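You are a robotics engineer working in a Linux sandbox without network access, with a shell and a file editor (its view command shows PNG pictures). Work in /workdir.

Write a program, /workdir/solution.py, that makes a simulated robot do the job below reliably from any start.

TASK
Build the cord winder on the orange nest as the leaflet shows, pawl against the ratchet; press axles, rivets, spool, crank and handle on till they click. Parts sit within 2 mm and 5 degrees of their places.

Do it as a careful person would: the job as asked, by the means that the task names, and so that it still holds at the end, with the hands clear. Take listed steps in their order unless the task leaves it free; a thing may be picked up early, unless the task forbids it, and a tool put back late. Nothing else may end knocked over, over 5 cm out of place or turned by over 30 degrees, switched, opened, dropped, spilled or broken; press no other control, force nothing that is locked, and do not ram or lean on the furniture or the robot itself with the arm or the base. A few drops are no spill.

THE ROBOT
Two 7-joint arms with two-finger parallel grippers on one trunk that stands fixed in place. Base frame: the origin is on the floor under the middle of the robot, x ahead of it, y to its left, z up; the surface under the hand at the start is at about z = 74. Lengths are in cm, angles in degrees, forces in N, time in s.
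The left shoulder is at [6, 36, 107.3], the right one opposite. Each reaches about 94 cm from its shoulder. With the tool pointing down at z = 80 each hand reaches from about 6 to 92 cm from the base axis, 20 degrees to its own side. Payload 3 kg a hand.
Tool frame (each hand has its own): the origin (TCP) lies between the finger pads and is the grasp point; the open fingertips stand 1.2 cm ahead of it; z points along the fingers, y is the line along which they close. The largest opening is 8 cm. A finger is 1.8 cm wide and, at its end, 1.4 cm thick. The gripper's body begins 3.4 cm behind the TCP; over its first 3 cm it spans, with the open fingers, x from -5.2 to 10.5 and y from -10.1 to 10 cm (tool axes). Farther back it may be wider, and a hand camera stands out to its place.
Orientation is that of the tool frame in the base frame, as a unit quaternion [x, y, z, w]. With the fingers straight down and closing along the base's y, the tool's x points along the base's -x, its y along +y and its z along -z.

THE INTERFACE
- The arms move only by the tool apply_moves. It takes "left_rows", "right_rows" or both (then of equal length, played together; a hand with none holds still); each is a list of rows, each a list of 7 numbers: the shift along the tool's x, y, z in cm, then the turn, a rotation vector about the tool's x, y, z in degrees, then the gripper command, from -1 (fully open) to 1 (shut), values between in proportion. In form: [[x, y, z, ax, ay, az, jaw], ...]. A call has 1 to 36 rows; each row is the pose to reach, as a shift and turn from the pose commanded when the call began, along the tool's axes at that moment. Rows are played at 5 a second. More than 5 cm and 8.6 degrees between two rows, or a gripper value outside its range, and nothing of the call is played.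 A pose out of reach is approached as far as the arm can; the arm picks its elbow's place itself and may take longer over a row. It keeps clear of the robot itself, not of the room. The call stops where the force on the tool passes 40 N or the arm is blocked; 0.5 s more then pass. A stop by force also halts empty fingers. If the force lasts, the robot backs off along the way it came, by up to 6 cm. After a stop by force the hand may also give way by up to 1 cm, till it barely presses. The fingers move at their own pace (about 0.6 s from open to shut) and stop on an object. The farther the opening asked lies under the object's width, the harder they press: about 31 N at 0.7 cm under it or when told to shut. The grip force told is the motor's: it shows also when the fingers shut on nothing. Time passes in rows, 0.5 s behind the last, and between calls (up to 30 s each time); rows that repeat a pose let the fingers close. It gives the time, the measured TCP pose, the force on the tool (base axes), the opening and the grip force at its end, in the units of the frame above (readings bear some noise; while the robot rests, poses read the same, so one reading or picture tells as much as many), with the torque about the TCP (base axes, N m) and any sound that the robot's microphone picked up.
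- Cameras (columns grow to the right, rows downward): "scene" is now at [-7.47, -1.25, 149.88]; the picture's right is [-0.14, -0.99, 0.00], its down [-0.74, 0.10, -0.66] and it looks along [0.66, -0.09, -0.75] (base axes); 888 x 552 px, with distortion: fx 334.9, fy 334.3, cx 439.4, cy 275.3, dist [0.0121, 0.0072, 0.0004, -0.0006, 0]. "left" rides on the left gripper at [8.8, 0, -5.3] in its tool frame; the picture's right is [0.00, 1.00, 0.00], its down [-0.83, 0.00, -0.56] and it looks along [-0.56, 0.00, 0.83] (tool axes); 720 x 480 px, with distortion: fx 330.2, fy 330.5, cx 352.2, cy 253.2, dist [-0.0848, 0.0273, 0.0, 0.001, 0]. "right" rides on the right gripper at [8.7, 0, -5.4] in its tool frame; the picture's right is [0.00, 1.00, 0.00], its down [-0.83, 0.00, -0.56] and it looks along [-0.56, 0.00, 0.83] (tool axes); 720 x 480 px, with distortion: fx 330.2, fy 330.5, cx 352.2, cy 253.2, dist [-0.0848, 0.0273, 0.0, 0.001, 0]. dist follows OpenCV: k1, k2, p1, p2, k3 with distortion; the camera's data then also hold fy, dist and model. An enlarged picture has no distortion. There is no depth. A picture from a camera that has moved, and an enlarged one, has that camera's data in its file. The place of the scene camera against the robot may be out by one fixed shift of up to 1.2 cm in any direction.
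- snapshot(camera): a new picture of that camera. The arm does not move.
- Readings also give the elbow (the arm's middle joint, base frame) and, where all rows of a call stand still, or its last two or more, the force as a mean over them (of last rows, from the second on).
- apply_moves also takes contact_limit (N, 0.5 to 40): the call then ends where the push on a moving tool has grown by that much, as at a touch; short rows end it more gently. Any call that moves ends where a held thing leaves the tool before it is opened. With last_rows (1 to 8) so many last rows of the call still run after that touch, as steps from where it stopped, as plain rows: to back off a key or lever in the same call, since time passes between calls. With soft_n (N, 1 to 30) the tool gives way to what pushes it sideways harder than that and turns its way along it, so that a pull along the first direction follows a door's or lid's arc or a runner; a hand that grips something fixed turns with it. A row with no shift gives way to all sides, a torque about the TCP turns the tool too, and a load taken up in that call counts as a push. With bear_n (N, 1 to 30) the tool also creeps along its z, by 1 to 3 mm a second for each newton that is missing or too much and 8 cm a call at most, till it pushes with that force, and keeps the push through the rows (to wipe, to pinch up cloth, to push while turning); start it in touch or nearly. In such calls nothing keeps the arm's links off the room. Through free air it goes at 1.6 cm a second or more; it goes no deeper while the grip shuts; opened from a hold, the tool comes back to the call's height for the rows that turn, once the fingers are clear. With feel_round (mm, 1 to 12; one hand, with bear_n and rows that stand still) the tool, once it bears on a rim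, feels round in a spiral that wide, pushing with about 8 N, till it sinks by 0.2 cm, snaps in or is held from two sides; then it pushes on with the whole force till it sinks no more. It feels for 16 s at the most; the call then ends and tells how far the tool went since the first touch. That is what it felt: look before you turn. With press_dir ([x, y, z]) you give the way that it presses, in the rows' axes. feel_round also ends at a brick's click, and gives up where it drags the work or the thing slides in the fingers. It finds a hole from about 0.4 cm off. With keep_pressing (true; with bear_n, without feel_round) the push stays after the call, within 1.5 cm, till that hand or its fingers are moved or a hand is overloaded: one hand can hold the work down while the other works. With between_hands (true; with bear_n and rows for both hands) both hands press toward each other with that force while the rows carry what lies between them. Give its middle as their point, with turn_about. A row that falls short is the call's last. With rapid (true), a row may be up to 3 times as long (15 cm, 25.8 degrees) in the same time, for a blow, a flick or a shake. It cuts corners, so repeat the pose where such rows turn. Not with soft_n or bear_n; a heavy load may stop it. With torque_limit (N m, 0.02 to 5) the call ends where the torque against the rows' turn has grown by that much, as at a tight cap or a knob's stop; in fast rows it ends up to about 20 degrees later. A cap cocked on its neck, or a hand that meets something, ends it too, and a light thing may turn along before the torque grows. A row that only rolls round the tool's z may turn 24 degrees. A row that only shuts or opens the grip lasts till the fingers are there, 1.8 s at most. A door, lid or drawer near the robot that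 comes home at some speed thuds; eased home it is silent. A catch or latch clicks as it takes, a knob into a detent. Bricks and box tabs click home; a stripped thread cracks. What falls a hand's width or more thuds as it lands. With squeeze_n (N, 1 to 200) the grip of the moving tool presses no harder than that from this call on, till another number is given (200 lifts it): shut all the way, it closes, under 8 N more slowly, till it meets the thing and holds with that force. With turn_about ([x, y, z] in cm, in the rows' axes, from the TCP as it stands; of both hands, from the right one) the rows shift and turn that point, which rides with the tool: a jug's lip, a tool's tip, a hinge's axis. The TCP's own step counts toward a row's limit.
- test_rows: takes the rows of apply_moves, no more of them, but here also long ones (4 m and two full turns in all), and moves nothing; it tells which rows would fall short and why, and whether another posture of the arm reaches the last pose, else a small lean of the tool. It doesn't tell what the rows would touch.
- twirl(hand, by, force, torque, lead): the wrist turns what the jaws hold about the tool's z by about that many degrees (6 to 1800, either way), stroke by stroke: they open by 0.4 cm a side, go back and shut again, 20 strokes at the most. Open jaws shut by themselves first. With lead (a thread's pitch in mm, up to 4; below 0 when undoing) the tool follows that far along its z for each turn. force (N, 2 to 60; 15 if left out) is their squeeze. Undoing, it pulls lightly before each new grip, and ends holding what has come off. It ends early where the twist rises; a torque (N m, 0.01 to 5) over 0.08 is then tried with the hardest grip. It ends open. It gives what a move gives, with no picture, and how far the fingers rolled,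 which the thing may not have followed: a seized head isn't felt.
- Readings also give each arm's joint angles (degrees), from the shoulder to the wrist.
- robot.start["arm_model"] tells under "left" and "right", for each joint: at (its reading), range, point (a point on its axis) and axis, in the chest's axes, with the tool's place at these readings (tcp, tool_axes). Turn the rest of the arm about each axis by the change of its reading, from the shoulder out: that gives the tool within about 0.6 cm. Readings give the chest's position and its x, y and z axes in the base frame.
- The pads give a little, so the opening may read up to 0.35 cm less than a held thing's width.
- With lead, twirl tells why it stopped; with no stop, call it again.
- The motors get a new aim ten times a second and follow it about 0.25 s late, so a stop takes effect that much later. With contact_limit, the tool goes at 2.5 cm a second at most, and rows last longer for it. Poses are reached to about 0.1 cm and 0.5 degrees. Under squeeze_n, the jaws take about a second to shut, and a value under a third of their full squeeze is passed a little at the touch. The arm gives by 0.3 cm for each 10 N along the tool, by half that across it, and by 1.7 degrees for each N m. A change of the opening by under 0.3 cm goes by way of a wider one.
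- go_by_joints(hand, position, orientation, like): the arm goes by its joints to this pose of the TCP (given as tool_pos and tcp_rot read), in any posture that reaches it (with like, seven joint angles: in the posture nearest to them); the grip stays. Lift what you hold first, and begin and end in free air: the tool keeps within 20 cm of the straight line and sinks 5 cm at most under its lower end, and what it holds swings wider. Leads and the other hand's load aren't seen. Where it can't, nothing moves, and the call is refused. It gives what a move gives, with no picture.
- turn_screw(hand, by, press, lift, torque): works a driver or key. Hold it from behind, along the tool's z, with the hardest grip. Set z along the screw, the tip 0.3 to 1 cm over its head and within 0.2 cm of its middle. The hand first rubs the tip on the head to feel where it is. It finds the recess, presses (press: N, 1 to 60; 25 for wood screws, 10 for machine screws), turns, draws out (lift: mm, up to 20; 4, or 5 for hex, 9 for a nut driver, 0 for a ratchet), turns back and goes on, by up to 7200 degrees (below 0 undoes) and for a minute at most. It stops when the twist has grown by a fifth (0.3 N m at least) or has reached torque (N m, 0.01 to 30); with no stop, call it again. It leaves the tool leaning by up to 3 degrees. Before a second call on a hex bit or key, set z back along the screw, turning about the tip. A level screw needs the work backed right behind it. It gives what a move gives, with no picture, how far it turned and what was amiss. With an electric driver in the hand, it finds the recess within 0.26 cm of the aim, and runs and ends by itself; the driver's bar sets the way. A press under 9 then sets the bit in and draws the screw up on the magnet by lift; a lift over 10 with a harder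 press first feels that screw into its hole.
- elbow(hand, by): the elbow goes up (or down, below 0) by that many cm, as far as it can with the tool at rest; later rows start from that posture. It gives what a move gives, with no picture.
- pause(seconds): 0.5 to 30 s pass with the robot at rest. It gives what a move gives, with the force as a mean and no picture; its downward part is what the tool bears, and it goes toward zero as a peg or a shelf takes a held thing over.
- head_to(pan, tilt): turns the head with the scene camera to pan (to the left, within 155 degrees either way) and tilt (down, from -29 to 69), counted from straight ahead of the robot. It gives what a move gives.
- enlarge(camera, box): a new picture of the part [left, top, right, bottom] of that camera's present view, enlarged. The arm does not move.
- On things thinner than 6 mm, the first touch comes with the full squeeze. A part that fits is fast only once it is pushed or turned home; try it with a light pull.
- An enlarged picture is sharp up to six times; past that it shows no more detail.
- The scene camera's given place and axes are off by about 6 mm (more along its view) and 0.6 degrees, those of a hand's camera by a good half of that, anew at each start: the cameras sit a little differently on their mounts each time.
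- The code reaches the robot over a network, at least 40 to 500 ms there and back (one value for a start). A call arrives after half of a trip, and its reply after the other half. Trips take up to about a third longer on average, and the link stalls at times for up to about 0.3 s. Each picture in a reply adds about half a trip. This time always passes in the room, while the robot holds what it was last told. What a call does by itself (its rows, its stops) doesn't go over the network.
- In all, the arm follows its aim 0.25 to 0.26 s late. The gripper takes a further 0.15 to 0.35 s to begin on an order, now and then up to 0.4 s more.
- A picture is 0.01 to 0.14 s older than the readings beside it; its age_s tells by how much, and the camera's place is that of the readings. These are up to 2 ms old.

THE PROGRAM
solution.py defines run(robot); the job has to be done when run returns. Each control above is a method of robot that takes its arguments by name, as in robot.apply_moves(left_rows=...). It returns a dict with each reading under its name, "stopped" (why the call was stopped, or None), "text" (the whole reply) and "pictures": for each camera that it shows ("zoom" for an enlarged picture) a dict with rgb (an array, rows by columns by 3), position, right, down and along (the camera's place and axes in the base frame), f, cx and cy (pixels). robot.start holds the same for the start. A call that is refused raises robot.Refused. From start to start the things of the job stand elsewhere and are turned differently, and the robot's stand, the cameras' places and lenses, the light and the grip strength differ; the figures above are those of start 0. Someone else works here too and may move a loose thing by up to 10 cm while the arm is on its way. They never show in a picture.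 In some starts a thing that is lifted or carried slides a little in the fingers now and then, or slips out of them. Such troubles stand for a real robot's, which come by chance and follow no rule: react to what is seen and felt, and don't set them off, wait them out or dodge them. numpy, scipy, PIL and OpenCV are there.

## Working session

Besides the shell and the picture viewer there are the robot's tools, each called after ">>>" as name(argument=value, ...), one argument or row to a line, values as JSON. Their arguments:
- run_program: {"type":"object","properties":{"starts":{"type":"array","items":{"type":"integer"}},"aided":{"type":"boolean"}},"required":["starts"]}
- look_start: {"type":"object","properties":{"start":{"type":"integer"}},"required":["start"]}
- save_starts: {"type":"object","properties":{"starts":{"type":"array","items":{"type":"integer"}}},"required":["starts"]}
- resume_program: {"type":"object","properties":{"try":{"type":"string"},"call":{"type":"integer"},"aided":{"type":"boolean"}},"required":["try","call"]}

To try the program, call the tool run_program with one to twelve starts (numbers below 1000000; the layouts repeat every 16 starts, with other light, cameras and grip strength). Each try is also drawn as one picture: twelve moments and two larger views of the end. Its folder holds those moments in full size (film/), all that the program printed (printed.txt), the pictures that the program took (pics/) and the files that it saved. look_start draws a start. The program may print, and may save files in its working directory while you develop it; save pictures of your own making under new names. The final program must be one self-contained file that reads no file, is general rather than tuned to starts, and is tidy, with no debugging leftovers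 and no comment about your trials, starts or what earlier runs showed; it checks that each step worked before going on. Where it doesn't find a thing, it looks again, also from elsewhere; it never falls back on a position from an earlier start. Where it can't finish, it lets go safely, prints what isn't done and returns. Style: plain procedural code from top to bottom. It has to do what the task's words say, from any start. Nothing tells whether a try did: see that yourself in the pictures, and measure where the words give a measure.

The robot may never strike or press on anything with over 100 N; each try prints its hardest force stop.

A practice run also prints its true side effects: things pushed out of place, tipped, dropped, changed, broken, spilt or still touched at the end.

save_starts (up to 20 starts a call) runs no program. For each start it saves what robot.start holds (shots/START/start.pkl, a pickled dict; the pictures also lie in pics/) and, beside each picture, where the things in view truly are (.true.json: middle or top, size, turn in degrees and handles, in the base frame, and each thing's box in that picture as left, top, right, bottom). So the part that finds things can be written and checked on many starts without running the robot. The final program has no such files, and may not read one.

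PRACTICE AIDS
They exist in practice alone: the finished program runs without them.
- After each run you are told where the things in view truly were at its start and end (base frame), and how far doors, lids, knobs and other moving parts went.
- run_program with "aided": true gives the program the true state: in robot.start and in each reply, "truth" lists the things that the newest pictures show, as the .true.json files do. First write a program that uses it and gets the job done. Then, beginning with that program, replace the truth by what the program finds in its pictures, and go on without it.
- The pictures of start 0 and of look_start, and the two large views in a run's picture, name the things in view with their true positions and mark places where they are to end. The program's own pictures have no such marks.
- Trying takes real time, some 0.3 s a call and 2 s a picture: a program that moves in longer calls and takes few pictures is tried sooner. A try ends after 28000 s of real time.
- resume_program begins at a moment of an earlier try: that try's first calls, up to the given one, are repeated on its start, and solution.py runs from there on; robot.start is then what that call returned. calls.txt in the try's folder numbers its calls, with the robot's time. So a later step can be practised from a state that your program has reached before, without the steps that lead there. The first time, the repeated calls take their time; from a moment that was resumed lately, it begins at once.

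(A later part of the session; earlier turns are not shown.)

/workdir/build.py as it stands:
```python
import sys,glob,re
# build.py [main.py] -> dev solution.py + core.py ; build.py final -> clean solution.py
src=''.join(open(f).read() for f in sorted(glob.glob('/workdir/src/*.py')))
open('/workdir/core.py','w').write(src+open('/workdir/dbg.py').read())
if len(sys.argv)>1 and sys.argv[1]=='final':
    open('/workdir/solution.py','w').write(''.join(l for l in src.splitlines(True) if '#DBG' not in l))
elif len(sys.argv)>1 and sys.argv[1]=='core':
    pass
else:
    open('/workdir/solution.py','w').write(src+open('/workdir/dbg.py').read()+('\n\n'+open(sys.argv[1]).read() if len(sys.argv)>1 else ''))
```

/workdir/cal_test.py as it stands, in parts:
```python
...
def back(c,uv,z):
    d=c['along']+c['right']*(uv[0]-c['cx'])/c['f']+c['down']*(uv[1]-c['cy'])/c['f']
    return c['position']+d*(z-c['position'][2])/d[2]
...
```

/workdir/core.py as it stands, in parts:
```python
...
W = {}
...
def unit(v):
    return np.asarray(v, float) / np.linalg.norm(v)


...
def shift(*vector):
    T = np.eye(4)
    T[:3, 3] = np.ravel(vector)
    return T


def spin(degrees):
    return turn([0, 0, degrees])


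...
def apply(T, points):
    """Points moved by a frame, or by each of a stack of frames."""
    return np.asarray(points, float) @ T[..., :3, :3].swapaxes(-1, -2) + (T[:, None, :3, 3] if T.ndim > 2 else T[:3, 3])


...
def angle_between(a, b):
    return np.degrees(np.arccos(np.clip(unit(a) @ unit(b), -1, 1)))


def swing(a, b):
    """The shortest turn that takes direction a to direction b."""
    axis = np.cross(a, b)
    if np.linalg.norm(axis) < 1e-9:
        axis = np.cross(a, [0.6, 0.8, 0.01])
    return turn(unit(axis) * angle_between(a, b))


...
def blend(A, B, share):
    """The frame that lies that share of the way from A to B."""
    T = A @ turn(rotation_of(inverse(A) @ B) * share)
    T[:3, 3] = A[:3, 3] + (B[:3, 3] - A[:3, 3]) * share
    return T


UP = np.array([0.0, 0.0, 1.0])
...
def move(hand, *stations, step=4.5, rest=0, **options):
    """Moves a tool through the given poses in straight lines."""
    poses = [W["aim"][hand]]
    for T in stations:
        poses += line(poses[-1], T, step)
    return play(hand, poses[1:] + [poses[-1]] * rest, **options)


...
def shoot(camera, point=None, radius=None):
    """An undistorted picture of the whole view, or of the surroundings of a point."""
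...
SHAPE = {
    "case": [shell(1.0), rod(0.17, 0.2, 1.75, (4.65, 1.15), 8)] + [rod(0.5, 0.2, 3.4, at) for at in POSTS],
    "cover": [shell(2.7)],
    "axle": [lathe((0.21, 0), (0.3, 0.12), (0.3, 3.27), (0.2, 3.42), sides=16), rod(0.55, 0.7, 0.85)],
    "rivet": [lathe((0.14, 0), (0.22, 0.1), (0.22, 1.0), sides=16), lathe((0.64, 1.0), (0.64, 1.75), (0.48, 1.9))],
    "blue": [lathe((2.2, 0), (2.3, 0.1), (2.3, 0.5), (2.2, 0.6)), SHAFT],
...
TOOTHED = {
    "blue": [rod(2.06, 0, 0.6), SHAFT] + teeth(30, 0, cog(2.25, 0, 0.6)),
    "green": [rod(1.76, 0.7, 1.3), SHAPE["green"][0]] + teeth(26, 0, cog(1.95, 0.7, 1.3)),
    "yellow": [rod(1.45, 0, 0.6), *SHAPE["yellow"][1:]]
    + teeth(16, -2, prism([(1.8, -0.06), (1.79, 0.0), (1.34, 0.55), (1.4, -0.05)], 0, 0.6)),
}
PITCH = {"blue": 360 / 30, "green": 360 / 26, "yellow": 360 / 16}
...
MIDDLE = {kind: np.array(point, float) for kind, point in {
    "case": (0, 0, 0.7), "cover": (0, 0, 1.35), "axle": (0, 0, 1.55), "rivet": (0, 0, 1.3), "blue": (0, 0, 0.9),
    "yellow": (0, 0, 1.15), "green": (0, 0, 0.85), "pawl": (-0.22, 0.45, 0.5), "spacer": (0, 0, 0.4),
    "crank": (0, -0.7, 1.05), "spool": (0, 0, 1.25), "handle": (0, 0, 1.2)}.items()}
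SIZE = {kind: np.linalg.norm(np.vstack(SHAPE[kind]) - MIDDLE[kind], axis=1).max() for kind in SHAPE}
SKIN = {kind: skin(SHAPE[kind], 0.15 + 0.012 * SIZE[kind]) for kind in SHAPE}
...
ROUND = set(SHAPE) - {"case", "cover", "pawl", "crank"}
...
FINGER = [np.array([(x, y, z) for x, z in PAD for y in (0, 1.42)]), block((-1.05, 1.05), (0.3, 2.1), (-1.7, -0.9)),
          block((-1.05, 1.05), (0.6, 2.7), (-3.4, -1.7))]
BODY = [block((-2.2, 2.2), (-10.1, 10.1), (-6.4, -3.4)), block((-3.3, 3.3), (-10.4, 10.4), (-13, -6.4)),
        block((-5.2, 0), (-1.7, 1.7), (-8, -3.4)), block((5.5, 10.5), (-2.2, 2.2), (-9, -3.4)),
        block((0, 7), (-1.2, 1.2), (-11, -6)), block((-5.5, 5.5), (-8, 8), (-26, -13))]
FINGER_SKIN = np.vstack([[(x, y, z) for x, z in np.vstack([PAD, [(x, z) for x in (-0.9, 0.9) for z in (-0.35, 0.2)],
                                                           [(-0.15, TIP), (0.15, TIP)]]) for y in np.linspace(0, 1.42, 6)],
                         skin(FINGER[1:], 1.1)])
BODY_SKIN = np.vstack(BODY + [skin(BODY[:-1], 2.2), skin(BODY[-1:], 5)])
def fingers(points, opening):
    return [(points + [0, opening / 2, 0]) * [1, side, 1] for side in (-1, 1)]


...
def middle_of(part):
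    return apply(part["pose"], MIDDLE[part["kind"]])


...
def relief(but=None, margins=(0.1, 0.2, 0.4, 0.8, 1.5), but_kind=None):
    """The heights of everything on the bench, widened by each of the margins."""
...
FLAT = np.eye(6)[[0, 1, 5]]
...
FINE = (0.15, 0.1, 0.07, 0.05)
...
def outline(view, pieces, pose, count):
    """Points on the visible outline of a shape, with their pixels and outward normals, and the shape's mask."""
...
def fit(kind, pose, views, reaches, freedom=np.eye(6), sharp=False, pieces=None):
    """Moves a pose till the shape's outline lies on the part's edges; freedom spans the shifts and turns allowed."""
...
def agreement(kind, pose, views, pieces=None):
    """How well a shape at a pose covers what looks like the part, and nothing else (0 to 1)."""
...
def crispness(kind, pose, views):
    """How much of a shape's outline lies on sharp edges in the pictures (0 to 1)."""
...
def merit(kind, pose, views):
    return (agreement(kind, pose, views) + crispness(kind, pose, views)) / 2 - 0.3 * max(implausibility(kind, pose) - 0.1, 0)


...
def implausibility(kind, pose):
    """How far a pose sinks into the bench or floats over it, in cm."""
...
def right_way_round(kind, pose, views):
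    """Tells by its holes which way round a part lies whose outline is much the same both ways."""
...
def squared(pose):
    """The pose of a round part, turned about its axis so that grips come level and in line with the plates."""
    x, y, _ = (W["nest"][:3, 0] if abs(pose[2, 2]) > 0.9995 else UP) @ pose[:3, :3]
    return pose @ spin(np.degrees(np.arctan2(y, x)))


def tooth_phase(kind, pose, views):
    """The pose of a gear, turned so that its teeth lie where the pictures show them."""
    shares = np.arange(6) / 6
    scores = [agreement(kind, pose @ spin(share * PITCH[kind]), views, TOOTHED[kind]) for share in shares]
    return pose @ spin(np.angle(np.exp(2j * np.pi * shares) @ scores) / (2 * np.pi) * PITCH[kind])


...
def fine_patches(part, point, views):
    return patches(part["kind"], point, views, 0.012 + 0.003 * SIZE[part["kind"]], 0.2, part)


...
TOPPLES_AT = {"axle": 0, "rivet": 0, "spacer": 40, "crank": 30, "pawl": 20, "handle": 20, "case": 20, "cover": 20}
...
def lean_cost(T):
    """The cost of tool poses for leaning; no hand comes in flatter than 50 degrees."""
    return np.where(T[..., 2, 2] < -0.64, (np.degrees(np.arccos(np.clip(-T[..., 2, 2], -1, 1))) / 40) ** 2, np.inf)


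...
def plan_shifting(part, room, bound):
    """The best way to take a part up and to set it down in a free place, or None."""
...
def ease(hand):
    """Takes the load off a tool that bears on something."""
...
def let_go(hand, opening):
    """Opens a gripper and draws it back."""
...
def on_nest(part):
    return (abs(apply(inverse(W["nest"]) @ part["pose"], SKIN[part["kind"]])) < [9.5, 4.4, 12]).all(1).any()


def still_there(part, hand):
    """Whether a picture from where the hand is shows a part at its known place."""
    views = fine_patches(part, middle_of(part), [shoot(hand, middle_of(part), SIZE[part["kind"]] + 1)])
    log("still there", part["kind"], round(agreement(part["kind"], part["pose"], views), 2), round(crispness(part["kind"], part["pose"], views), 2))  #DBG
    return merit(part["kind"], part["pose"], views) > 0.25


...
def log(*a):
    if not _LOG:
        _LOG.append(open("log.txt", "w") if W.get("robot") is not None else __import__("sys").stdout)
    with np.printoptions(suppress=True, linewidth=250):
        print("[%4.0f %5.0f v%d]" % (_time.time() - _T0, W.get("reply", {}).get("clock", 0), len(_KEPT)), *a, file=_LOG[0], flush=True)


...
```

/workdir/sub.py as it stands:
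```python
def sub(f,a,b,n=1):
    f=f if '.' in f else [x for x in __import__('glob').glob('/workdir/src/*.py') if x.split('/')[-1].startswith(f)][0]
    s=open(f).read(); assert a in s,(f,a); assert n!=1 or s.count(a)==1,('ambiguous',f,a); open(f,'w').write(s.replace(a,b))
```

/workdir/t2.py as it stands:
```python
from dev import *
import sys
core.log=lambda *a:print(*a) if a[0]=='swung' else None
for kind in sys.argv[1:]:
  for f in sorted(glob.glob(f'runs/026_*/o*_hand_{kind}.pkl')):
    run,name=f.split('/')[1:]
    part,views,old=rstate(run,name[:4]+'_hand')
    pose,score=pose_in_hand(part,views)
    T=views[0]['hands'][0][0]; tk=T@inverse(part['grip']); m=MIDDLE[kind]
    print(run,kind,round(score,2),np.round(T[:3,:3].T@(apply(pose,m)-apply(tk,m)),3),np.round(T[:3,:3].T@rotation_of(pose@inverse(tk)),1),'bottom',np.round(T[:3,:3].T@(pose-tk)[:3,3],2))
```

```bash
cd /workdir && cat lg.sh; cat dbg.py | head -120; ls runs | tail -8; ls runs/026_start37 | head -30
```

```text
#!/bin/bash
# lg.sh run [pattern-to-exclude]
grep -v "play\|travel\|merits\|swung\|seating\|still there\|ends \|bores${2:+\\|$2}" runs/$1/log.txt | cut -c7-190 | sed 's/  */ /g'


# ---------------------------------------------------------------- debug (dev build only)
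import pickle as _pickle, time as _time, os as _os
_T0 = _time.time()
_KEPT = []
_LOG = []


def log(*a):
    if not _LOG:
        _LOG.append(open("log.txt", "w") if W.get("robot") is not None else __import__("sys").stdout)
    with np.printoptions(suppress=True, linewidth=250):
        print("[%4.0f %5.0f v%d]" % (_time.time() - _T0, W.get("reply", {}).get("clock", 0), len(_KEPT)), *a, file=_LOG[0], flush=True)


def extra(reply):
    known = ("left", "right", "chest", "head", "clock", "stopped", "text", "truth", "pictures")
    return {k: v for k, v in reply.items() if not k.startswith(known)} or ""


def keep(view):
    _KEPT.append({k: v for k, v in view.items() if k != "rgb"})
    _pickle.dump((_KEPT, W["camera"]), open("views.pkl", "wb"))


class Counted:
    def __init__(s, robot, n=0):
        s.robot, s.n, s.start, s.Refused, s.truth = robot, n, robot.start, robot.Refused, robot.start.get("truth")

    def __getattr__(s, k):
        def call(**kw):
            r = getattr(s.robot, k)(**kw)
            s.n += 1
            s.truth = r.get("truth") or s.truth
            return r
        return call


def dump(name):
    log("CHECKPOINT", name, "call", W["robot"].n)
    _pickle.dump({**{k: v for k, v in W.items() if k not in ("robot", "views", "ground")}, "calls": W["robot"].n}, open(name + ".pkl", "wb"))


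def restore(robot, path):
    W.clear()
    W.update(_pickle.load(open(path, "rb")))
    W["robot"] = Counted(robot, W["calls"])
    if "board" in W: map_ground()


_NAME = {'white gear case': 'case', 'clear gear cover': 'cover', 'blue drive gear': 'blue', 'green idler gear': 'green', 'yellow ratchet gear': 'yellow', 'long black pawl': 'pawl', 'brass spacer': 'spacer', 'steel axle': 'axle', 'black push rivet': 'rivet'}


def versus_truth(kind, pose):
    t = getattr(W.get("robot"), "truth", None)
    if not t: return ""
    P = np.vstack(SHAPE[kind]); c = apply(pose, (P.min(0) + P.max(0)) / 2)
    ths = [x for x in (t["things"] if isinstance(t, dict) else t) if _NAME.get(x["name"]) == kind]
    if not ths: return ""
    th = min(ths, key=lambda x: np.linalg.norm(c - x["centre"]))
    return f"TRUTH d {np.round(c - th['centre'], 2)} tilt {tilt_of(pose):.1f}/{th['tilt']} yaw {heading(pose):.1f}/{th['yaw']}"


def overlay(v, kind, pose, pieces=None, size=240):
    k = size / v['rgb'].shape[1]
    im = cv2.resize(np.ascontiguousarray((255 * (v['rgb'] / 255.) ** 0.75).astype(np.uint8)), None, fx=k, fy=k, interpolation=cv2.INTER_CUBIC)
    lk = cv2.resize(np.dstack([np.uint8(127 + 127 * v['like'])] * 3), None, fx=k, fy=k, interpolation=cv2.INTER_NEAREST)
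    if pose is not None:
        _, px, _, _ = outline(v, pieces or SHAPE[kind], pose, 300)
        for p in (px + 0.5) * k - 0.5:
            for a in (im, lk): cv2.circle(a, (int(p[0] * 16), int(p[1] * 16)), 8, (255, 0, 255), -1, shift=4)
    return im, lk


def record(tag, part, pose, n):
    """Saves the state and an overlay of a measurement."""
    fine = part.pop("fine", None)
    name = f"o{len(_KEPT):03d}_{tag}_{part['kind']}"
    _pickle.dump(({k: v for k, v in W.items() if k not in ("robot", "ground") and (k != "before" or on_nest(part) and tag != "hand")}, [p is part for p in W["parts"]].index(True), len(_KEPT) - n, len(_KEPT), pose), open(name + ".pkl", "wb"))
    if fine:
        o = [overlay(v, part["kind"], pose, TOOTHED.get(part["kind"]), 300) for v in fine]
        cv2.imwrite(name + ".jpg", np.hstack([x[0] for x in o] + [x[1] for x in o])[..., ::-1])


def log_hand(part, pose, score, views):
    T = views[0]["hands"][0][0]; old = T @ inverse(part["grip"]); m = MIDDLE[part["kind"]]
    log("IN HAND", part["kind"], "score", round(score, 2), "moved(tool)", np.round(T[:3, :3].T @ (apply(pose, m) - apply(old, m)), 3), np.round(T[:3, :3].T @ rotation_of(pose @ inverse(old)), 1), versus_truth(part["kind"], pose))
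    record("hand", part, pose, len(views))


def guarded(f):
    try:
        f()
    except Exception:
        import traceback
        t = traceback.format_exc(); log(t); print(t[-400:]); dump("crash")
025_start7
025_start8
026_start18
026_start30
026_start35
026_start37
026_start39
026_start40
calls.txt
film
film.png
log.txt
o038_near_spacer.jpg
o038_near_spacer.pkl
o040_hand_spacer.jpg
o040_hand_spacer.pkl
o043_near_crank.jpg
o043_near_crank.pkl
o045_hand_crank.jpg
o045_hand_crank.pkl
o048_near_case.jpg
o048_near_case.pkl
o051_hand_case.jpg
o051_hand_case.pkl
o054_near_case.jpg
o054_near_case.pkl
o057_hand_case.jpg
o057_hand_case.pkl
o060_seat_case.jpg
o060_seat_case.pkl
o063_near_axle.jpg
o063_near_axle.pkl
o066_hand_axle.jpg
o066_hand_axle.pkl
o068_hand_axle.jpg
o068_hand_axle.pkl
o071_seat_axle.jpg
o071_seat_axle.pkl
```

```bash
cd /workdir && grep -h "still there" runs/02[56]_*/log.txt | awk '{print $(NF-2), $(NF-1), $NF}' | sort | awk '{k=$1; a[k]=a[k]" "$2"/"$3} END {for (k in a) print k, a[k]}' | sed 's/0\././g' | cut -c1-300; grep -H "SITS pawl\|SITS crank" runs/02[56]_*/log.txt | sed 's/log.txt:.*SITS//' | cut -c6-150; timeout 300 python3 t2.py blue yellow green 2>&1 | grep -v swung
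```

```text
spacer  .56/.99 .76/.99 .8/.99 .84/.99 .87/.99 .88/.98 .88/.99 .91/.99 .91/.99 .91/.99
pawl  .35/.63 .66/.76 .78/.88 .79/.89 .82/.88 .82/.9 .83/.84 .83/.85 .83/.86 .83/.87 .83/.88 .83/.88 .83/.88 .83/.89 .83/.9 .83/.91 .84/.82 .84/.83 .84/.83 .84/.85 .84/.85 .84/.86 .84/.86 .84/.88 .87/.87 .88/.93 .88/.97 .9/.84
yellow  .88/.82 .89/.81 .89/.84 .9/.78 .9/.81 .9/.82 .9/.88
axle  .57/.83 .63/.96 .68/.73 .69/.96 .74/.93 .77/.98 .79/.95 .79/.96 .79/.97 .81/.98 .82/.92 .83/.87 .83/.9 .83/.91 .83/.94 .84/.95 .86/.87 .86/.96 .86/.97 .86/1.0 .88/.88 .88/.92 .88/.94 .88/.97 .89/.94 .9/.87 .9/.91 .9/.96 .9/.98 .91/.9 .91/.93 .91/.97 .91/.98
spool  .79/.63 .84/.56 .92/.66 .92/.85
crank  .82/.93 .87/.98 .9/.89 .91/.86
case  .15/.05 .72/.24 .77/.33 .78/.44 .78/.46 .78/.48 .84/.81 .92/.93 .92/.98 .92/.99 .93/.97 .93/.98 .93/.98 .93/.99 .93/.99 .93/.99 .93/.99 .93/.99 .93/.99 .93/.99 .93/1.0 .93/1.0 .94/.99 .94/.99 .94/1.0 .94/1.0 .94/1.0 .94/1.0
handle  .89/.64 .89/.71 .9/.89 .92/.91
cover  .77/.88 .88/.93 .89/.87 .89/.93 .9/.95
rivet  .53/.98 .76/.97 .81/.91 .82/.94 .84/.96 .87/.94 .87/.99 .88/.96 .89/.98 .9/.96 .9/.98 .9/.98 .91/.97 .91/.97 .91/.97 .91/.97 .91/.98 .91/.98 .91/.98 .91/.99 .91/.99 .91/.99 .92/.97 .92/.98 .92/.98 .92/.98 .92/.98 .92/.98 .92/.99 .92/.99 .92/.99 .92/.99 .93/.98 .93/.98 .93/.99 .93/.99 .93/.99 
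green  .69/.6 .81/.54 .82/.66 .85/.73 .86/.66 .88/.74
blue  .88/.69 .89/.59 .89/.61 .89/.62 .89/.64 .9/.62 .92/.67
025_start2/ pawl [ 0.11 -0.   -0.1 ] 1.3 agree 0.81 crisp 0.87 TRUTH d [-0.04 -0.07 -0.06] tilt 0.0/2 yaw -88.9/-88.0
026_start30/ pawl [ 0.03 -0.03 -0.13] 1.4 agree 0.82 crisp 0.84 TRUTH d [-0.05 -0.03 -0.06] tilt 0.0/3 yaw -87.7/-87.0
026_start30/ crank [-0.01  0.1  -0.07] -1.6 agree 0.92 crisp 0.94 
026_start35/ pawl [-0.07  0.01 -0.13] -0.1 agree 0.78 crisp 0.89 TRUTH d [-0.02 -0.07 -0.08] tilt 0.0/2 yaw -89.6/-89.0
026_start35/ crank [ 0.01 -0.12 -0.02] -0.5 agree 0.90 crisp 0.93 
026_start37/ pawl [-0.02 -0.04 -0.13] -1.1 agree 0.83 crisp 0.82 TRUTH d [ 0.04 -0.06  0.  ] tilt 0.0/1 yaw -91.3/-90.0
026_start37/ crank [ 0.03  0.05 -0.03] 0.6 agree 0.92 crisp 0.95 
026_start40/ pawl [ 0.04  0.   -0.08] 0.6 agree 0.80 crisp 0.91 TRUTH d [ 0.02 -0.04  0.02] tilt 0.0/1 yaw -88.9/-88.0
026_start40/ crank [ 0.03 -0.19 -0.05] -1.7 agree 0.93 crisp 0.96 
026_start30 blue 0.76 [ 0.156  0.    -0.01 ] [ 0.   0.  -0.1] bottom [ 0.16  0.   -0.01]
026_start30 blue 0.78 [ 0.026  0.042 -0.006] [-1.3  0.1 -0.1] bottom [ 0.03  0.06 -0.01]
026_start35 blue 0.76 [ 0.146 -0.    -0.012] [-0.  -0.   0.1] bottom [ 0.15 -0.   -0.01]
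026_start37 blue 0.78 [ 0.007 -0.046 -0.005] [ 1.9 -3.1  2.1] bottom [-0.04 -0.08 -0.01]
026_start39 blue 0.76 [ 0.092 -0.     0.014] [-0.   0.  -0.2] bottom [ 0.09 -0.    0.01]
026_start40 blue 0.77 [ 0.05  0.05 -0.04] [-1.3 -2.9 -2. ] bottom [ 0.    0.07 -0.04]
026_start40 blue 0.77 [ 0.082 -0.     0.017] [-0.  -0.   0.1] bottom [ 0.08 -0.    0.02]
026_start30 yellow 0.84 [ 0.009 -0.    -0.015] [-0.   0.   0.1] bottom [ 0.01 -0.   -0.02]
026_start35 yellow 0.82 [ 0.028 -0.     0.029] [-0.5  0.  -1.9] bottom [ 0.03 -0.    0.03]
026_start37 yellow 0.85 [ 0.09  -0.035 -0.035] [-2.9 -3.6 -0.5] bottom [ 0.02  0.02 -0.04]
026_start39 yellow 0.82 [0.053 0.    0.014] [ 0.  -0.   0.9] bottom [0.05 0.   0.01]
026_start39 yellow 0.83 [-0.009 -0.     0.031] [0.  0.  0.9] bottom [-0.01 -0.    0.03]
026_start40 yellow 0.84 [ 0.034  0.031 -0.052] [ 0.1 -0.1  0.1] bottom [ 0.03  0.03 -0.05]
026_start30 green 0.79 [-0.036 -0.    -0.003] [-0.  -0.   1.4] bottom [-0.04 -0.   -0.  ]
026_start35 green 0.8 [-0.012 -0.    -0.003] [-0.   0.5 -0. ] bottom [-0. -0. -0.]
026_start35 green 0.8 [-0.046  0.    -0.168] [0.  2.2 0.5] bottom [-0.01  0.   -0.17]
026_start37 green 0.8 [-0.07   0.     0.024] [0.  0.  0.9] bottom [-0.07  0.    0.02]
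026_start39 green 0.76 [-0.079  0.    -0.   ] [0.  0.  0.2] bottom [-0.08  0.   -0.  ]
026_start40 green 0.8 [ 0.067 -0.    -0.012] [0.1 0.  0.5] bottom [ 0.07 -0.   -0.01]
```

```bash
cd /workdir && grep -H "LOCATE blue\|IN HAND blue\|SITS blue" runs/026_*/log.txt | sed 's/log.txt:[^]]*\]//; s/  */ /g' | cut -c15-170; sed -n 1,200p dev.py | grep -n "def " 
```

```text
30/ LOCATE blue 0.86 [58.21 4.45 75.19] 0 TRUTH d [0.01 0.05 0.04] tilt 0.0/0 yaw -88.6/139.0
30/ IN HAND blue score 0.76 moved(tool) [ 0.156 0. -0.01 ] [ 0. 0. -0.1] TRUTH d [-0.01 0.17 -0.03] tilt 0.1/0 yaw -105.1/123.0
30/ LOCATE blue 0.77 [40.64 -3.74 73.99] 0 TRUTH d [0.04 0.06 0.04] tilt 0.0/0 yaw -95.7/108.0
30/ IN HAND blue score 0.78 moved(tool) [ 0.026 0.042 -0.006] [-1.3 0.1 -0.1] TRUTH d [-0.03 0.08 -0.09] tilt 1.3/1 yaw -90.0/114.0
30/ SITS blue [ 0. -0. -0.07] -0.8 agree 0.88 crisp 0.73 TRUTH d [ 0.02 -0.02 0. ] tilt 0.0/1 yaw -90.3/114.0
35/ LOCATE blue 0.75 [49.18 -2.75 73.98] 0 TRUTH d [-0.02 0.05 0.03] tilt 0.0/0 yaw -87.0/-63.0
35/ IN HAND blue score 0.76 moved(tool) [ 0.146 -0. -0.012] [-0. -0. 0.1] TRUTH d [ 0.01 -0.07 -0.08] tilt 0.0/1 yaw -75.1/-51.0
35/ SITS blue [-0.05 -0.09 -0.01] -2.9 agree 0.93 crisp 0.80 TRUTH d [0. 0.06 0.04] tilt 0.0/1 yaw -68.5/-41.0
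37/ LOCATE blue 0.76 [56.91 -9.83 74.05] 0 TRUTH d [ 0.01 -0.03 0.1 ] tilt 0.0/0 yaw -91.5/113.0
37/ IN HAND blue score 0.78 moved(tool) [ 0.007 -0.046 -0.005] [ 1.9 -3.1 2.1] TRUTH d [0.01 0.09 0.04] tilt 3.8/0 yaw -92.1/114.0
37/ SITS blue [ 0.07 -0.06 -0.04] 0.5 agree 0.93 crisp 0.73 TRUTH d [-0.03 0.01 0.09] tilt 0.0/2 yaw -101.4/104.0
39/ LOCATE blue 0.79 [ 57.79 -39.05 75.21] 0 TRUTH d [-0.01 0.05 0.06] tilt 0.0/0 yaw -84.5/-48.0
39/ IN HAND blue score 0.76 moved(tool) [ 0.092 -0. 0.014] [-0. 0. -0.2] TRUTH d [-0.02 -0.03 0.02] tilt 0.3/0 yaw -30.1/6.0
39/ SITS blue [-0.06 0.07 -0.04] -2.7 agree 0.93 crisp 0.76 TRUTH d [-0.06 0.05 0.06] tilt 0.0/1 yaw -56.6/-18.0
40/ LOCATE blue 0.81 [61.28 -5.55 75.22] 0 TRUTH d [-0.02 -0.05 0.07] tilt 0.0/0 yaw -93.4/-45.0
40/ IN HAND blue score 0.77 moved(tool) [ 0.05 0.05 -0.04] [-1.3 -2.9 -2. ] TRUTH d [ 0. -0.08 0.08] tilt 3.2/0 yaw -73.0/-27.0
40/ LOCATE blue 0.78 [48.28 -5.32 74.02] 0 TRUTH d [-0.02 -0.02 0.07] tilt 0.0/0 yaw -86.2/-14.0
40/ IN HAND blue score 0.77 moved(tool) [ 0.082 -0. 0.017] [-0. -0. 0.1] TRUTH d [ 0.01 -0.14 -0.04] tilt 0.1/1 yaw -74.7/-3.0
40/ SITS blue [-0.06 0.04 -0.05] -2.8 agree 0.93 crisp 0.75 TRUTH d [-0.03 -0.04 0.05] tilt 0.0/0 yaw -68.5/6.0
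5:def rundir(n,s=None):
7:def load(n,s=None,name='W'):
23:    def __getitem__(s,i):
28:def truth(s):
33:def show(ims,nc=3,w=480,name='a'):
39:def survey_data(s):
43:def gridview(v,fr,half,cell=0.008,gain=1.0,gamma=0.7,step=0.5):
56:def facing(v,p):
58:def overlay(v,kind,pose,pieces=None,size=240):
67:def survey_state(s):
70:def state(n,name):
75:def ckpt(run,name):
77:def rstate(run,name):
```

```bash
cd /workdir && cp -r src src_bak9 && cat > /tmp/e1.py <<'EOF'
from sub import sub
sub('35','''def crispness(kind, pose, views):''','''def crispness(kind, pose, views, pieces=None):''')
sub('35','''outline(view, SHAPE[kind], pose, 200)''','''outline(view, pieces or SHAPE[kind], pose, 400 if pieces else 200)''')
sub('60','''    poses = [fit(kind, pose, fine, FINE, freedom, True) for pose, freedom in zip(poses, freedoms)]
''','''    poses = [fit(kind, pose, fine, FINE, freedom, True) for pose, freedom in zip(poses, freedoms)]
    if kind in TOOTHED:
        poses = [fit(kind, tooth_phase(kind, pose, fine), fine, FINE, freedom, True, TOOTHED[kind]) for pose, freedom in zip(poses, freedoms)]
''')
sub('60','''    pose = poses[np.argmax(areas / max(areas.max(), 0.5) + [crispness(kind, pose, fine) for pose in poses] - doubts)]
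    log("swung", swung.round(1), areas.round(2), np.round([crispness(kind, pose, fine) for pose in poses], 2))  #DBG
    if kind in TOOTHED:
        pose = tooth_phase(kind, pose, fine)
''','''    edges = [crispness(kind, pose, fine, TOOTHED.get(kind)) for pose in poses]
    pose = poses[np.argmax(areas / max(areas.max(), 0.5) + edges - doubts)]
    log("swung", swung.round(1), areas.round(2), np.round(edges, 2))  #DBG
''')
sub('60','''    if kind not in ROUND:
        sliding = np.vstack([sliding, np.r_[0, 0, 0, taken[:3, 2]], np.r_[T[:3, 1], 0, 0, 0]])
''','''    if kind not in ROUND or kind in TOOTHED:
        sliding = np.vstack([sliding, np.r_[0, 0, 0, taken[:3, 2]]] + [np.r_[T[:3, 1], 0, 0, 0]] * (kind not in ROUND))
''')
EOF
PYTHONPATH=. python3 /tmp/e1.py && python3 build.py core && time timeout 500 python3 t2.py blue yellow green 2>&1 | cut -c1-150
```

```text
swung [0.  0.  0.4 0.4 0.4 0.3 6. ] [18.23 18.23 18.21 18.21 18.22 18.22 18.15] [0.94 0.94 0.96 0.96 0.96 0.96 0.85]
026_start30 blue 0.73 [0.056 0.    0.014] [-0. -0.  0.] bottom [0.06 0.   0.01]
swung [0.  0.  0.6 0.6 0.6 0.6 7. ] [22.48 22.48 22.48 22.48 22.49 22.48 21.97] [0.95 0.95 0.95 0.95 0.95 0.95 0.67]
026_start30 blue 0.74 [ 0.013 -0.    -0.02 ] [0.  0.  0.2] bottom [ 0.01 -0.   -0.02]
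swung [ 0.   0.   0.5  0.5  0.5  0.5 12.6] [23.76 23.76 23.78 23.78 23.78 23.78 21.27] [0.95 0.95 0.96 0.96 0.96 0.96 0.47]
026_start35 blue 0.73 [ 0.065  0.    -0.023] [-0.  -0.   0.1] bottom [ 0.07  0.   -0.02]
swung [0.  0.  0.3 0.3 0.3 0.1 3. ] [19.83 19.83 19.83 19.83 19.82 19.84 19.84] [0.97 0.97 0.97 0.97 0.97 0.97 0.93]
026_start37 blue 0.74 [0.024 0.    0.015] [-0. -0.  0.] bottom [0.02 0.   0.02]
swung [ 0.   0.   0.3  0.3  0.4  0.3 13.3] [23.63 23.63 23.62 23.62 23.61 23.62 21.26] [0.93 0.93 0.94 0.94 0.94 0.94 0.54]
026_start39 blue 0.75 [ 0.015 -0.    -0.006] [ 0. -0.  0.] bottom [ 0.01 -0.   -0.01]
swung [0.  0.  0.5 0.5 0.5 0.2 1.8] [19.11 19.11 19.12 19.12 19.12 19.11 19.07] [0.97 0.97 0.97 0.97 0.97 0.97 0.97]
026_start40 blue 0.73 [ 0.042 -0.    -0.02 ] [-0.  -0.  -0.4] bottom [ 0.04 -0.   -0.02]
swung [0.  0.  0.6 0.6 0.6 0.6 0.4] [24.08 24.08 24.13 24.13 24.13 24.13 24.13] [0.89 0.89 0.95 0.95 0.95 0.95 0.95]
026_start40 blue 0.73 [ 0.026 -0.031 -0.019] [0.6 0.  0. ] bottom [ 0.03 -0.04 -0.02]
swung [0.  0.  0.2 0.2 0.2 0.3 0.2] [17.53 17.53 17.53 17.53 17.53 17.54 17.53] [0.97 0.97 0.97 0.97 0.97 0.97 0.97]
026_start30 yellow 0.84 [ 0.    -0.    -0.034] [ 0.  -0.  -0.2] bottom [ 0.   -0.   -0.03]
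swung [0.  0.  1.8 1.8 1.8 1.8 1.8] [17.2 17.2 17.3 17.3 17.3 17.3 17.3] [0.92 0.92 0.99 0.99 0.99 0.99 0.99]
026_start35 yellow 0.83 [ 0.066 -0.032  0.004] [ 0.2  1.7 -2. ] bottom [ 0.1  -0.05 -0.  ]
swung [ 0.   0.   1.7  1.7  1.8  1.  15.8] [15.49 15.49 15.5  15.5  15.51 15.5  14.98] [0.98 0.98 0.99 0.99 0.99 0.99 0.72]
026_start37 yellow 0.84 [ 0.089  0.    -0.038] [ 0.  -0.  -0.2] bottom [ 0.09  0.   -0.04]
swung [0.  0.  0.8 0.8 0.9 0.7 8.7] [16.07 16.07 16.08 16.08 16.07 16.06 15.84] [0.97 0.97 0.97 0.97 0.97 0.98 0.83]
026_start39 yellow 0.81 [0.032 0.    0.023] [ 0.  -0.   1.2] bottom [0.03 0.   0.02]
swung [0.  0.  0.2 0.2 0.2 0.2 2.8] [16.94 16.94 16.94 16.94 16.93 16.94 16.89] [0.97 0.97 0.98 0.98 0.98 0.98 0.94]
026_start39 yellow 0.83 [0.002 0.    0.024] [0.  0.  0.8] bottom [0.   0.   0.02]
swung [0.  0.  0.9 0.9 0.9 0.9 0.9] [17.55 17.55 17.71 17.71 17.71 17.71 17.71] [0.85 0.85 0.97 0.97 0.97 0.97 0.97]
026_start40 yellow 0.85 [ 0.024  0.046 -0.058] [-0.9 -0.2 -0.1] bottom [ 0.02  0.06 -0.06]
swung [ 0.   0.   0.4  0.4  0.5  0.5 57.5] [11.85 11.85 11.83 11.83 11.84 11.85  9.71] [0.89 0.89 0.88 0.88 0.9  0.9  0.46]
026_start30 green 0.74 [-0.069  0.    -0.052] [-0.  0.  1.] bottom [-0.07  0.   -0.05]
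swung [ 0.   0.   0.1  0.1  0.5  0.3 52.8] [11.32 11.32 11.31 11.31 11.32 11.33  9.27] [0.94 0.94 0.94 0.94 0.94 0.93 0.54]
026_start35 green 0.76 [-0.014 -0.    -0.056] [0.  0.  0.1] bottom [-0.01 -0.   -0.06]
swung [ 0.   0.   0.4  0.4  0.7  0.4 51.4] [11.18 11.17 11.17 11.16 11.21 11.2   9.56] [0.83 0.83 0.85 0.85 0.86 0.86 0.55]
026_start35 green 0.76 [-0.007 -0.    -0.188] [-0.6  0.5 14.3] bottom [-0.    0.01 -0.19]
swung [ 0.   0.   0.4  0.4  0.9  0.4 59.3] [11.71 11.71 11.7  11.7  11.69 11.71  9.59] [0.85 0.85 0.86 0.86 0.85 0.85 0.4 ]
026_start37 green 0.78 [-0.042 -0.    -0.017] [0.  0.  0.8] bottom [-0.04 -0.   -0.02]
swung [ 0.   0.   0.3  0.3  0.6  0.5 55.3] [11.   11.   11.03 11.03 11.03 11.04  8.85] [0.84 0.84 0.81 0.81 0.84 0.83 0.39]
026_start39 green 0.73 [-0.055  0.    -0.068] [-0. -0. -0.] bottom [-0.05  0.   -0.07]
swung [ 0.   0.   0.6  0.6  0.5  0.6 33.6] [11.   11.   10.99 10.99 11.   10.99  9.42] [0.89 0.89 0.92 0.92 0.92 0.92 0.53]
026_start40 green 0.79 [ 0.092 -0.    -0.066] [0.  0.  0.2] bottom [ 0.09 -0.   -0.07]
real	0m28.561s
user	0m27.627s
sys	0m1.241s
```

```bash
cd /workdir && for s in 30 37 40; do echo == $s; ./lg.sh 026_start$s | grep -n "IN HAND crank\|SITS crank\|SITS spool\|IN HAND handle\|SITS handle\|LOWER crank\|LOWER handle" | cut -d']' -f2- | cut -c1-130; ./lg.sh 026_start$s | grep -B3 "LOWER crank\|LOWER handle" | grep sink | cut -d']' -f2- | cut -c1-90; done
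```

```text
== 30
 IN HAND handle score 0.86 moved(tool) [0.021 0. 0.024] [0. 0. 0.] 
 IN HAND crank score 0.93 moved(tool) [-0.111 -0.005 -0.051] [-0.6 0. -2.3] 
 LOWER crank -0.01 True
 SITS crank [-0.01 0.1 -0.07] -1.6 agree 0.92 crisp 0.94 
 SITS spool [-0.03 -0.07 -0.1 ] -2.4 agree 0.86 crisp 0.78 
 IN HAND handle score 0.82 moved(tool) [ 0.036 -0. -0.042] [0. 0. 0.] 
 LOWER handle -0.1 True
 SITS handle [-0.01 -0.01 -0.11] 1.7 agree 0.84 crisp 0.94 
 sink 0.18 [ 0.03 -0.02] [-0.17 0.14 -0.08] 
 sink 0.05 [ 0.01 -0. ] [-0.28 0. 2.21] 
 sink -0.01 [ 0.03 -0.05] [-0.89 -1.2 3.64] snap
 sink 0.18 [-0.03 -0.01] [0.39 0.35 0.33] 
 sink 0.02 [-0.06 -0.01] [-0.08 -0.34 1.1 ] 
 sink -0.10 [0.01 0.01] [0.45 0.33 2.8 ] snap
== 37
 IN HAND crank score 0.93 moved(tool) [-0.058 0.011 -0.118] [-0.6 1.4 2.5] 
 IN HAND crank score 0.96 moved(tool) [ 0.014 0.025 -0.078] [-0.8 2.5 0.5] 
 LOWER crank 0.02 True
 SITS crank [ 0.03 0.05 -0.03] 0.6 agree 0.92 crisp 0.95 
 SITS spool [ 0.01 -0.06 -0.1 ] 1.5 agree 0.86 crisp 0.77 
 IN HAND handle score 0.82 moved(tool) [0.026 0. 0.007] [0. 0. 0.] 
 LOWER handle -0.05 True
 SITS handle [ 0.05 0.05 -0.11] 3.8 agree 0.84 crisp 0.96 
 sink 0.16 [-0. -0.01] [-0.18 0.16 0.14] 
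 sink 0.09 [-0.01 -0. ] [-0.38 0.01 2.5 ] 
 sink 0.02 [-0. -0.03] [-1.43 1.01 4.71] snap
 sink 0.17 [-0.02 -0.04] [-0.03 -0.16 0.02] 
 sink 0.02 [-0.03 -0.06] [-0.63 0.03 1.17] 
 sink -0.05 [ 0.02 -0.07] [-0.9 0.23 3.69] snap
== 40
 IN HAND crank score 0.96 moved(tool) [ 0.124 0.069 -0.011] [0.7 1.4 4.8] 
 LOWER crank 1.03 False
 LOWER crank 0.97 False
 LOWER crank -0.02 True
 SITS crank [ 0.03 -0.19 -0.05] -1.7 agree 0.93 crisp 0.96 
 SITS spool [ 0.01 -0.08 -0.08] -0.3 agree 0.88 crisp 0.81 
 IN HAND handle score 0.95 moved(tool) [ 0.072 -0. -0.015] [ 0. -14.2 0. ] 
 LOWER handle -0.31 True
 SITS handle [-0.01 0.12 -0.14] -1.1 agree 0.83 crisp 0.94 
 sink 1.07 [-0.01 0.06] [-0.66 0.08 1.38] 
 sink 1.06 [0.02 0. ] [-0.98 -0.08 5.72] 
 sink 1.03 [0.01 0.01] [-0.36 -0.31 2.63] 
 sink 1.02 [0.05 0.04] [-1.1 -0.48 5.54] 
 sink 0.32 [-0.19 -0.05] [ 0.44 0.02 -0.14] 
 sink 0.14 [-0.2 -0.03] [ 0.44 0.23 -0.15] 
 sink -0.02 [-0.12 -0.06] [ 1.39 -0.52 2.32] snap
```

```bash
cd /workdir && cat > /tmp/e2.py <<'EOF'
from sub import sub
# gears: teeth in the last fit
sub('37','''def tooth_phase(kind, pose, views):
    """The pose of a gear, turned so that its teeth lie where the pictures show them."""
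    shares = np.arange(6) / 6
    scores = [agreement(kind, pose @ spin(share * PITCH[kind]), views, TOOTHED[kind]) for share in shares]
    return pose @ spin(np.angle(np.exp(2j * np.pi * shares) @ scores) / (2 * np.pi) * PITCH[kind])
''','''def fit_teeth(kind, pose, views, freedom):
    """The pose of a gear, with its teeth where the pictures show them; other parts stay as they are."""
    if kind not in TOOTHED:
        return pose
    shares = np.arange(6) / 6
    scores = [agreement(kind, pose @ spin(share * PITCH[kind]), views, TOOTHED[kind]) for share in shares]
    pose = pose @ spin(np.angle(np.exp(2j * np.pi * shares) @ scores) / (2 * np.pi) * PITCH[kind])
    return fit(kind, pose, views, FINE, freedom, True, TOOTHED[kind])
''')
sub('37','''    if abs(apply(resting, SKIN[kind]) - apply(pose, SKIN[kind]))[:, 2].max() < 0.25 and implausibility(kind, resting) < 0.1:
        pose = resting
    pose = right_way_round(kind, pose, fine)
    if kind in ROUND:
        pose = squared(pose)
    if kind in TOOTHED:
        pose = tooth_phase(kind, pose, fine)
''','''    rests = abs(apply(resting, SKIN[kind]) - apply(pose, SKIN[kind]))[:, 2].max() < 0.25 and implausibility(kind, resting) < 0.1
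    pose = right_way_round(kind, resting if rests else pose, fine)
    if kind in ROUND:
        pose = fit_teeth(kind, squared(pose), fine, FLAT if rests else np.eye(6))
''')
sub('60','''    poses = [fit(kind, pose, fine, FINE, freedom, True) for pose, freedom in zip(poses, freedoms)]
    if kind in TOOTHED:
        poses = [fit(kind, tooth_phase(kind, pose, fine), fine, FINE, freedom, True, TOOTHED[kind]) for pose, freedom in zip(poses, freedoms)]
''','''    poses = [fit_teeth(kind, fit(kind, pose, fine, FINE, freedom, True), fine, freedom) for pose, freedom in zip(poses, freedoms)]
''')
# still there
sub('60','''    views = fine_patches(part, middle_of(part), [shoot(hand, middle_of(part), SIZE[part["kind"]] + 1)])
    log("still there", part["kind"], round(agreement(part["kind"], part["pose"], views), 2), round(crispness(part["kind"], part["pose"], views), 2))  #DBG
    return merit(part["kind"], part["pose"], views) > 0.25
''','''    kind, pose = part["kind"], part["pose"]
    views = fine_patches(part, middle_of(part), [shoot(hand, middle_of(part), SIZE[kind] + 1)])
    log("still there", kind, round(agreement(kind, pose, views), 2), round(crispness(kind, pose, views, TOOTHED.get(kind)), 2))  #DBG
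    part["doubts"] += 1
    if min(agreement(kind, pose, views) + 0.2, crispness(kind, pose, views, TOOTHED.get(kind))) > 0.65 - 0.12 * part["doubts"]:
        part["doubts"] = 0
    return part["doubts"] == 0
''')
sub('60','''def pick(part, plan):
    """Takes a part up as planned; where it does not come, the hand draws back."""
''','''def grasp(part, plan):
    """Grips a part as planned, and tells whether it is held; if not, the hand draws back."""
''')
sub('60','''    if not on_nest(part) and not still_there(part, hand):
        return
''','''    if not on_nest(part) and not still_there(part, hand):
        return False
''')
sub('60','''            part["lifts"] += 1
            ease(hand)
            move(hand, shift(0, 0, 4) @ W["aim"][hand], step=0.7)
            return
    let_go(hand, plan["opening"])
''','''            ease(hand)
            return True
    let_go(hand, plan["opening"])
    return False


def pick(part, plan):
    if grasp(part, plan):
        part["lifts"] += 1
        move(plan["hand"], shift(0, 0, 4) @ W["aim"][plan["hand"]], step=0.7)
''')
sub('70','''    part.update(pose=pose if score > (0.25 if "change" in views[0] else 0.4) else None, felt=False)
    return part["pose"] is not None
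''','''    enough = 0.25 if "change" in views[0] else {"case": 0.75, "cover": 0.6}.get(part["kind"], 0.5) - 0.08 * part["doubts"]
    part.update(pose=pose if score > enough else None, felt=False)
    part["doubts"] += score <= enough
    return score > enough
''')
sub('70','''"pose": None, "lifts": 0}''','''"pose": None, "lifts": 0, "doubts": 0}''')
# re-orientation
sub('50','''"crank": 30, "pawl": 20,''','''"crank": 30, "pawl": 34,''')
sub('50','''        for lean in range(-180, 180, 15) if SIZE[kind] < 5 else range(-45, 46, 15):''','''        for lean in LEANS if SIZE[kind] < 5 else range(-45, 46, 15):''')
sub('50','''ANY = range(0, 360, 15)
''','''ANY = range(0, 360, 15)
LEANS = [*range(-180, 180, 15), -128, -112, -68, -52, -38, -22, 22, 38, 52, 68, 112, 128]
''')
sub('50','''    lean, best = angle_between(G[:3, 2], -UP), (np.inf, G)
    own = np.vstack(fingers(FINGER_SKIN, width + 1))
    for tilt in np.arange(0, lean + 9, 10):
        pose = blend(np.eye(4), swing(G[:3, 2], -UP), tilt / max(lean, 10))
        lowest = apply(pose, np.vstack(SHAPE[kind]))[:, 2].min()
        floor = min(lowest, apply(pose @ G, own)[:, 2].min() - 0.12, apply(pose @ G, BODY_SKIN)[:, 2].min() - 0.5)
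        upright = tilt <= TOPPLES_AT.get(kind, 10) and lowest - floor < (0.01 if kind in ("axle", "rivet") else 0.4)
        cost = lean_cost(pose @ G) + min(tilt, 45) / 40 + 4 * (lowest - floor) + 6 * (not upright)
        best = min(best, (cost, shift(-apply(pose, MIDDLE[kind]) * [1, 1, 0] - floor * UP) @ pose @ G), key=lambda entry: entry[0])
    return best
''','''    tilts = np.arange(0, angle_between(G[:3, 2], -UP) + 4, 3.3)
    poses = np.tile(np.eye(4), (len(tilts), 1, 1))
    axis = unit(np.cross(G[:3, 2], -UP) + 1e-9 * G[:3, 1])
    poses[:, :3, :3] = Rotation.from_rotvec(np.outer(tilts, axis), degrees=True).as_matrix()
    lowest, tips, body = (apply(poses, points)[..., 2].min(1) for points in (
        np.vstack(SHAPE[kind]), apply(G, np.vstack(fingers(np.vstack(FINGER), width + 1))), apply(G, np.vstack(BODY))))
    fall = np.maximum(lowest - np.minimum(tips - 0.12, body - 0.5), 0)
    upright = (tilts <= TOPPLES_AT.get(kind, 10)) & (fall < (0.01 if kind in ("axle", "rivet") else 0.4))
    costs = lean_cost(poses @ G) + np.minimum(tilts, 45) / 40 + 4 * fall + 12 * ~upright
    k = costs.argmin()
    return costs[k], shift(-apply(poses[k], MIDDLE[kind]) * [1, 1, 0] + (fall - lowest)[k] * UP) @ poses[k] @ G
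''')
sub('70','''relief(other), 14)''','''relief(other), 20)''',2)
sub('70','''plan_shifting(part, room, 14)''','''plan_shifting(part, room, 20)''')
EOF
PYTHONPATH=. python3 /tmp/e2.py && python3 build.py core && sed -n 60,90p dev.py
```

```text
    im=cv2.resize(np.ascontiguousarray((255*(v['rgb']/255.)**0.75).astype(np.uint8)),None,fx=k,fy=k,interpolation=cv2.INTER_CUBIC)
    lk=cv2.resize(np.dstack([np.uint8(127+127*v['like'])]*3),None,fx=k,fy=k,interpolation=cv2.INTER_NEAREST)
    if pose is not None:
        _,px,_,_=outline(v,pieces or SHAPE[kind],pose,400)
        for p in (px+0.5)*k-0.5:
            for a in (im,lk): cv2.circle(a,(int(p[0]*16),int(p[1]*16)),8,(255,0,255),-1,shift=4)
    return im,lk
def survey_state(s):
    V=survey_data(s); W.update(pickle.load(open(f'pics/W{s}.pkl','rb')))
    return V
def state(n,name):
    """Loads a recorded measurement: returns part, views, pose."""
    d=rundir(n); f=sorted(glob.glob(f'{d}/{name}*.pkl'))[0]
    V=load(n); w,i,a,b,pose=pickle.load(open(f,'rb')); W.clear(); W.update(w); map_ground()
    return W['parts'][i],V[a:b],pose
def ckpt(run,name):
    W.clear(); W.update(pickle.load(open(f'/workdir/runs/{run}/{name}.pkl','rb'))); map_ground()
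def rstate(run,name):
    n,s=run.split('_start'); f=sorted(glob.glob(f'/workdir/runs/{run}/{name}*.pkl'))[0]
    V=load(n,s); w,i,a,b,pose=pickle.load(open(f,'rb')); W.clear(); W.update(w); map_ground()
    return W['parts'][i],V[a:b],pose
```

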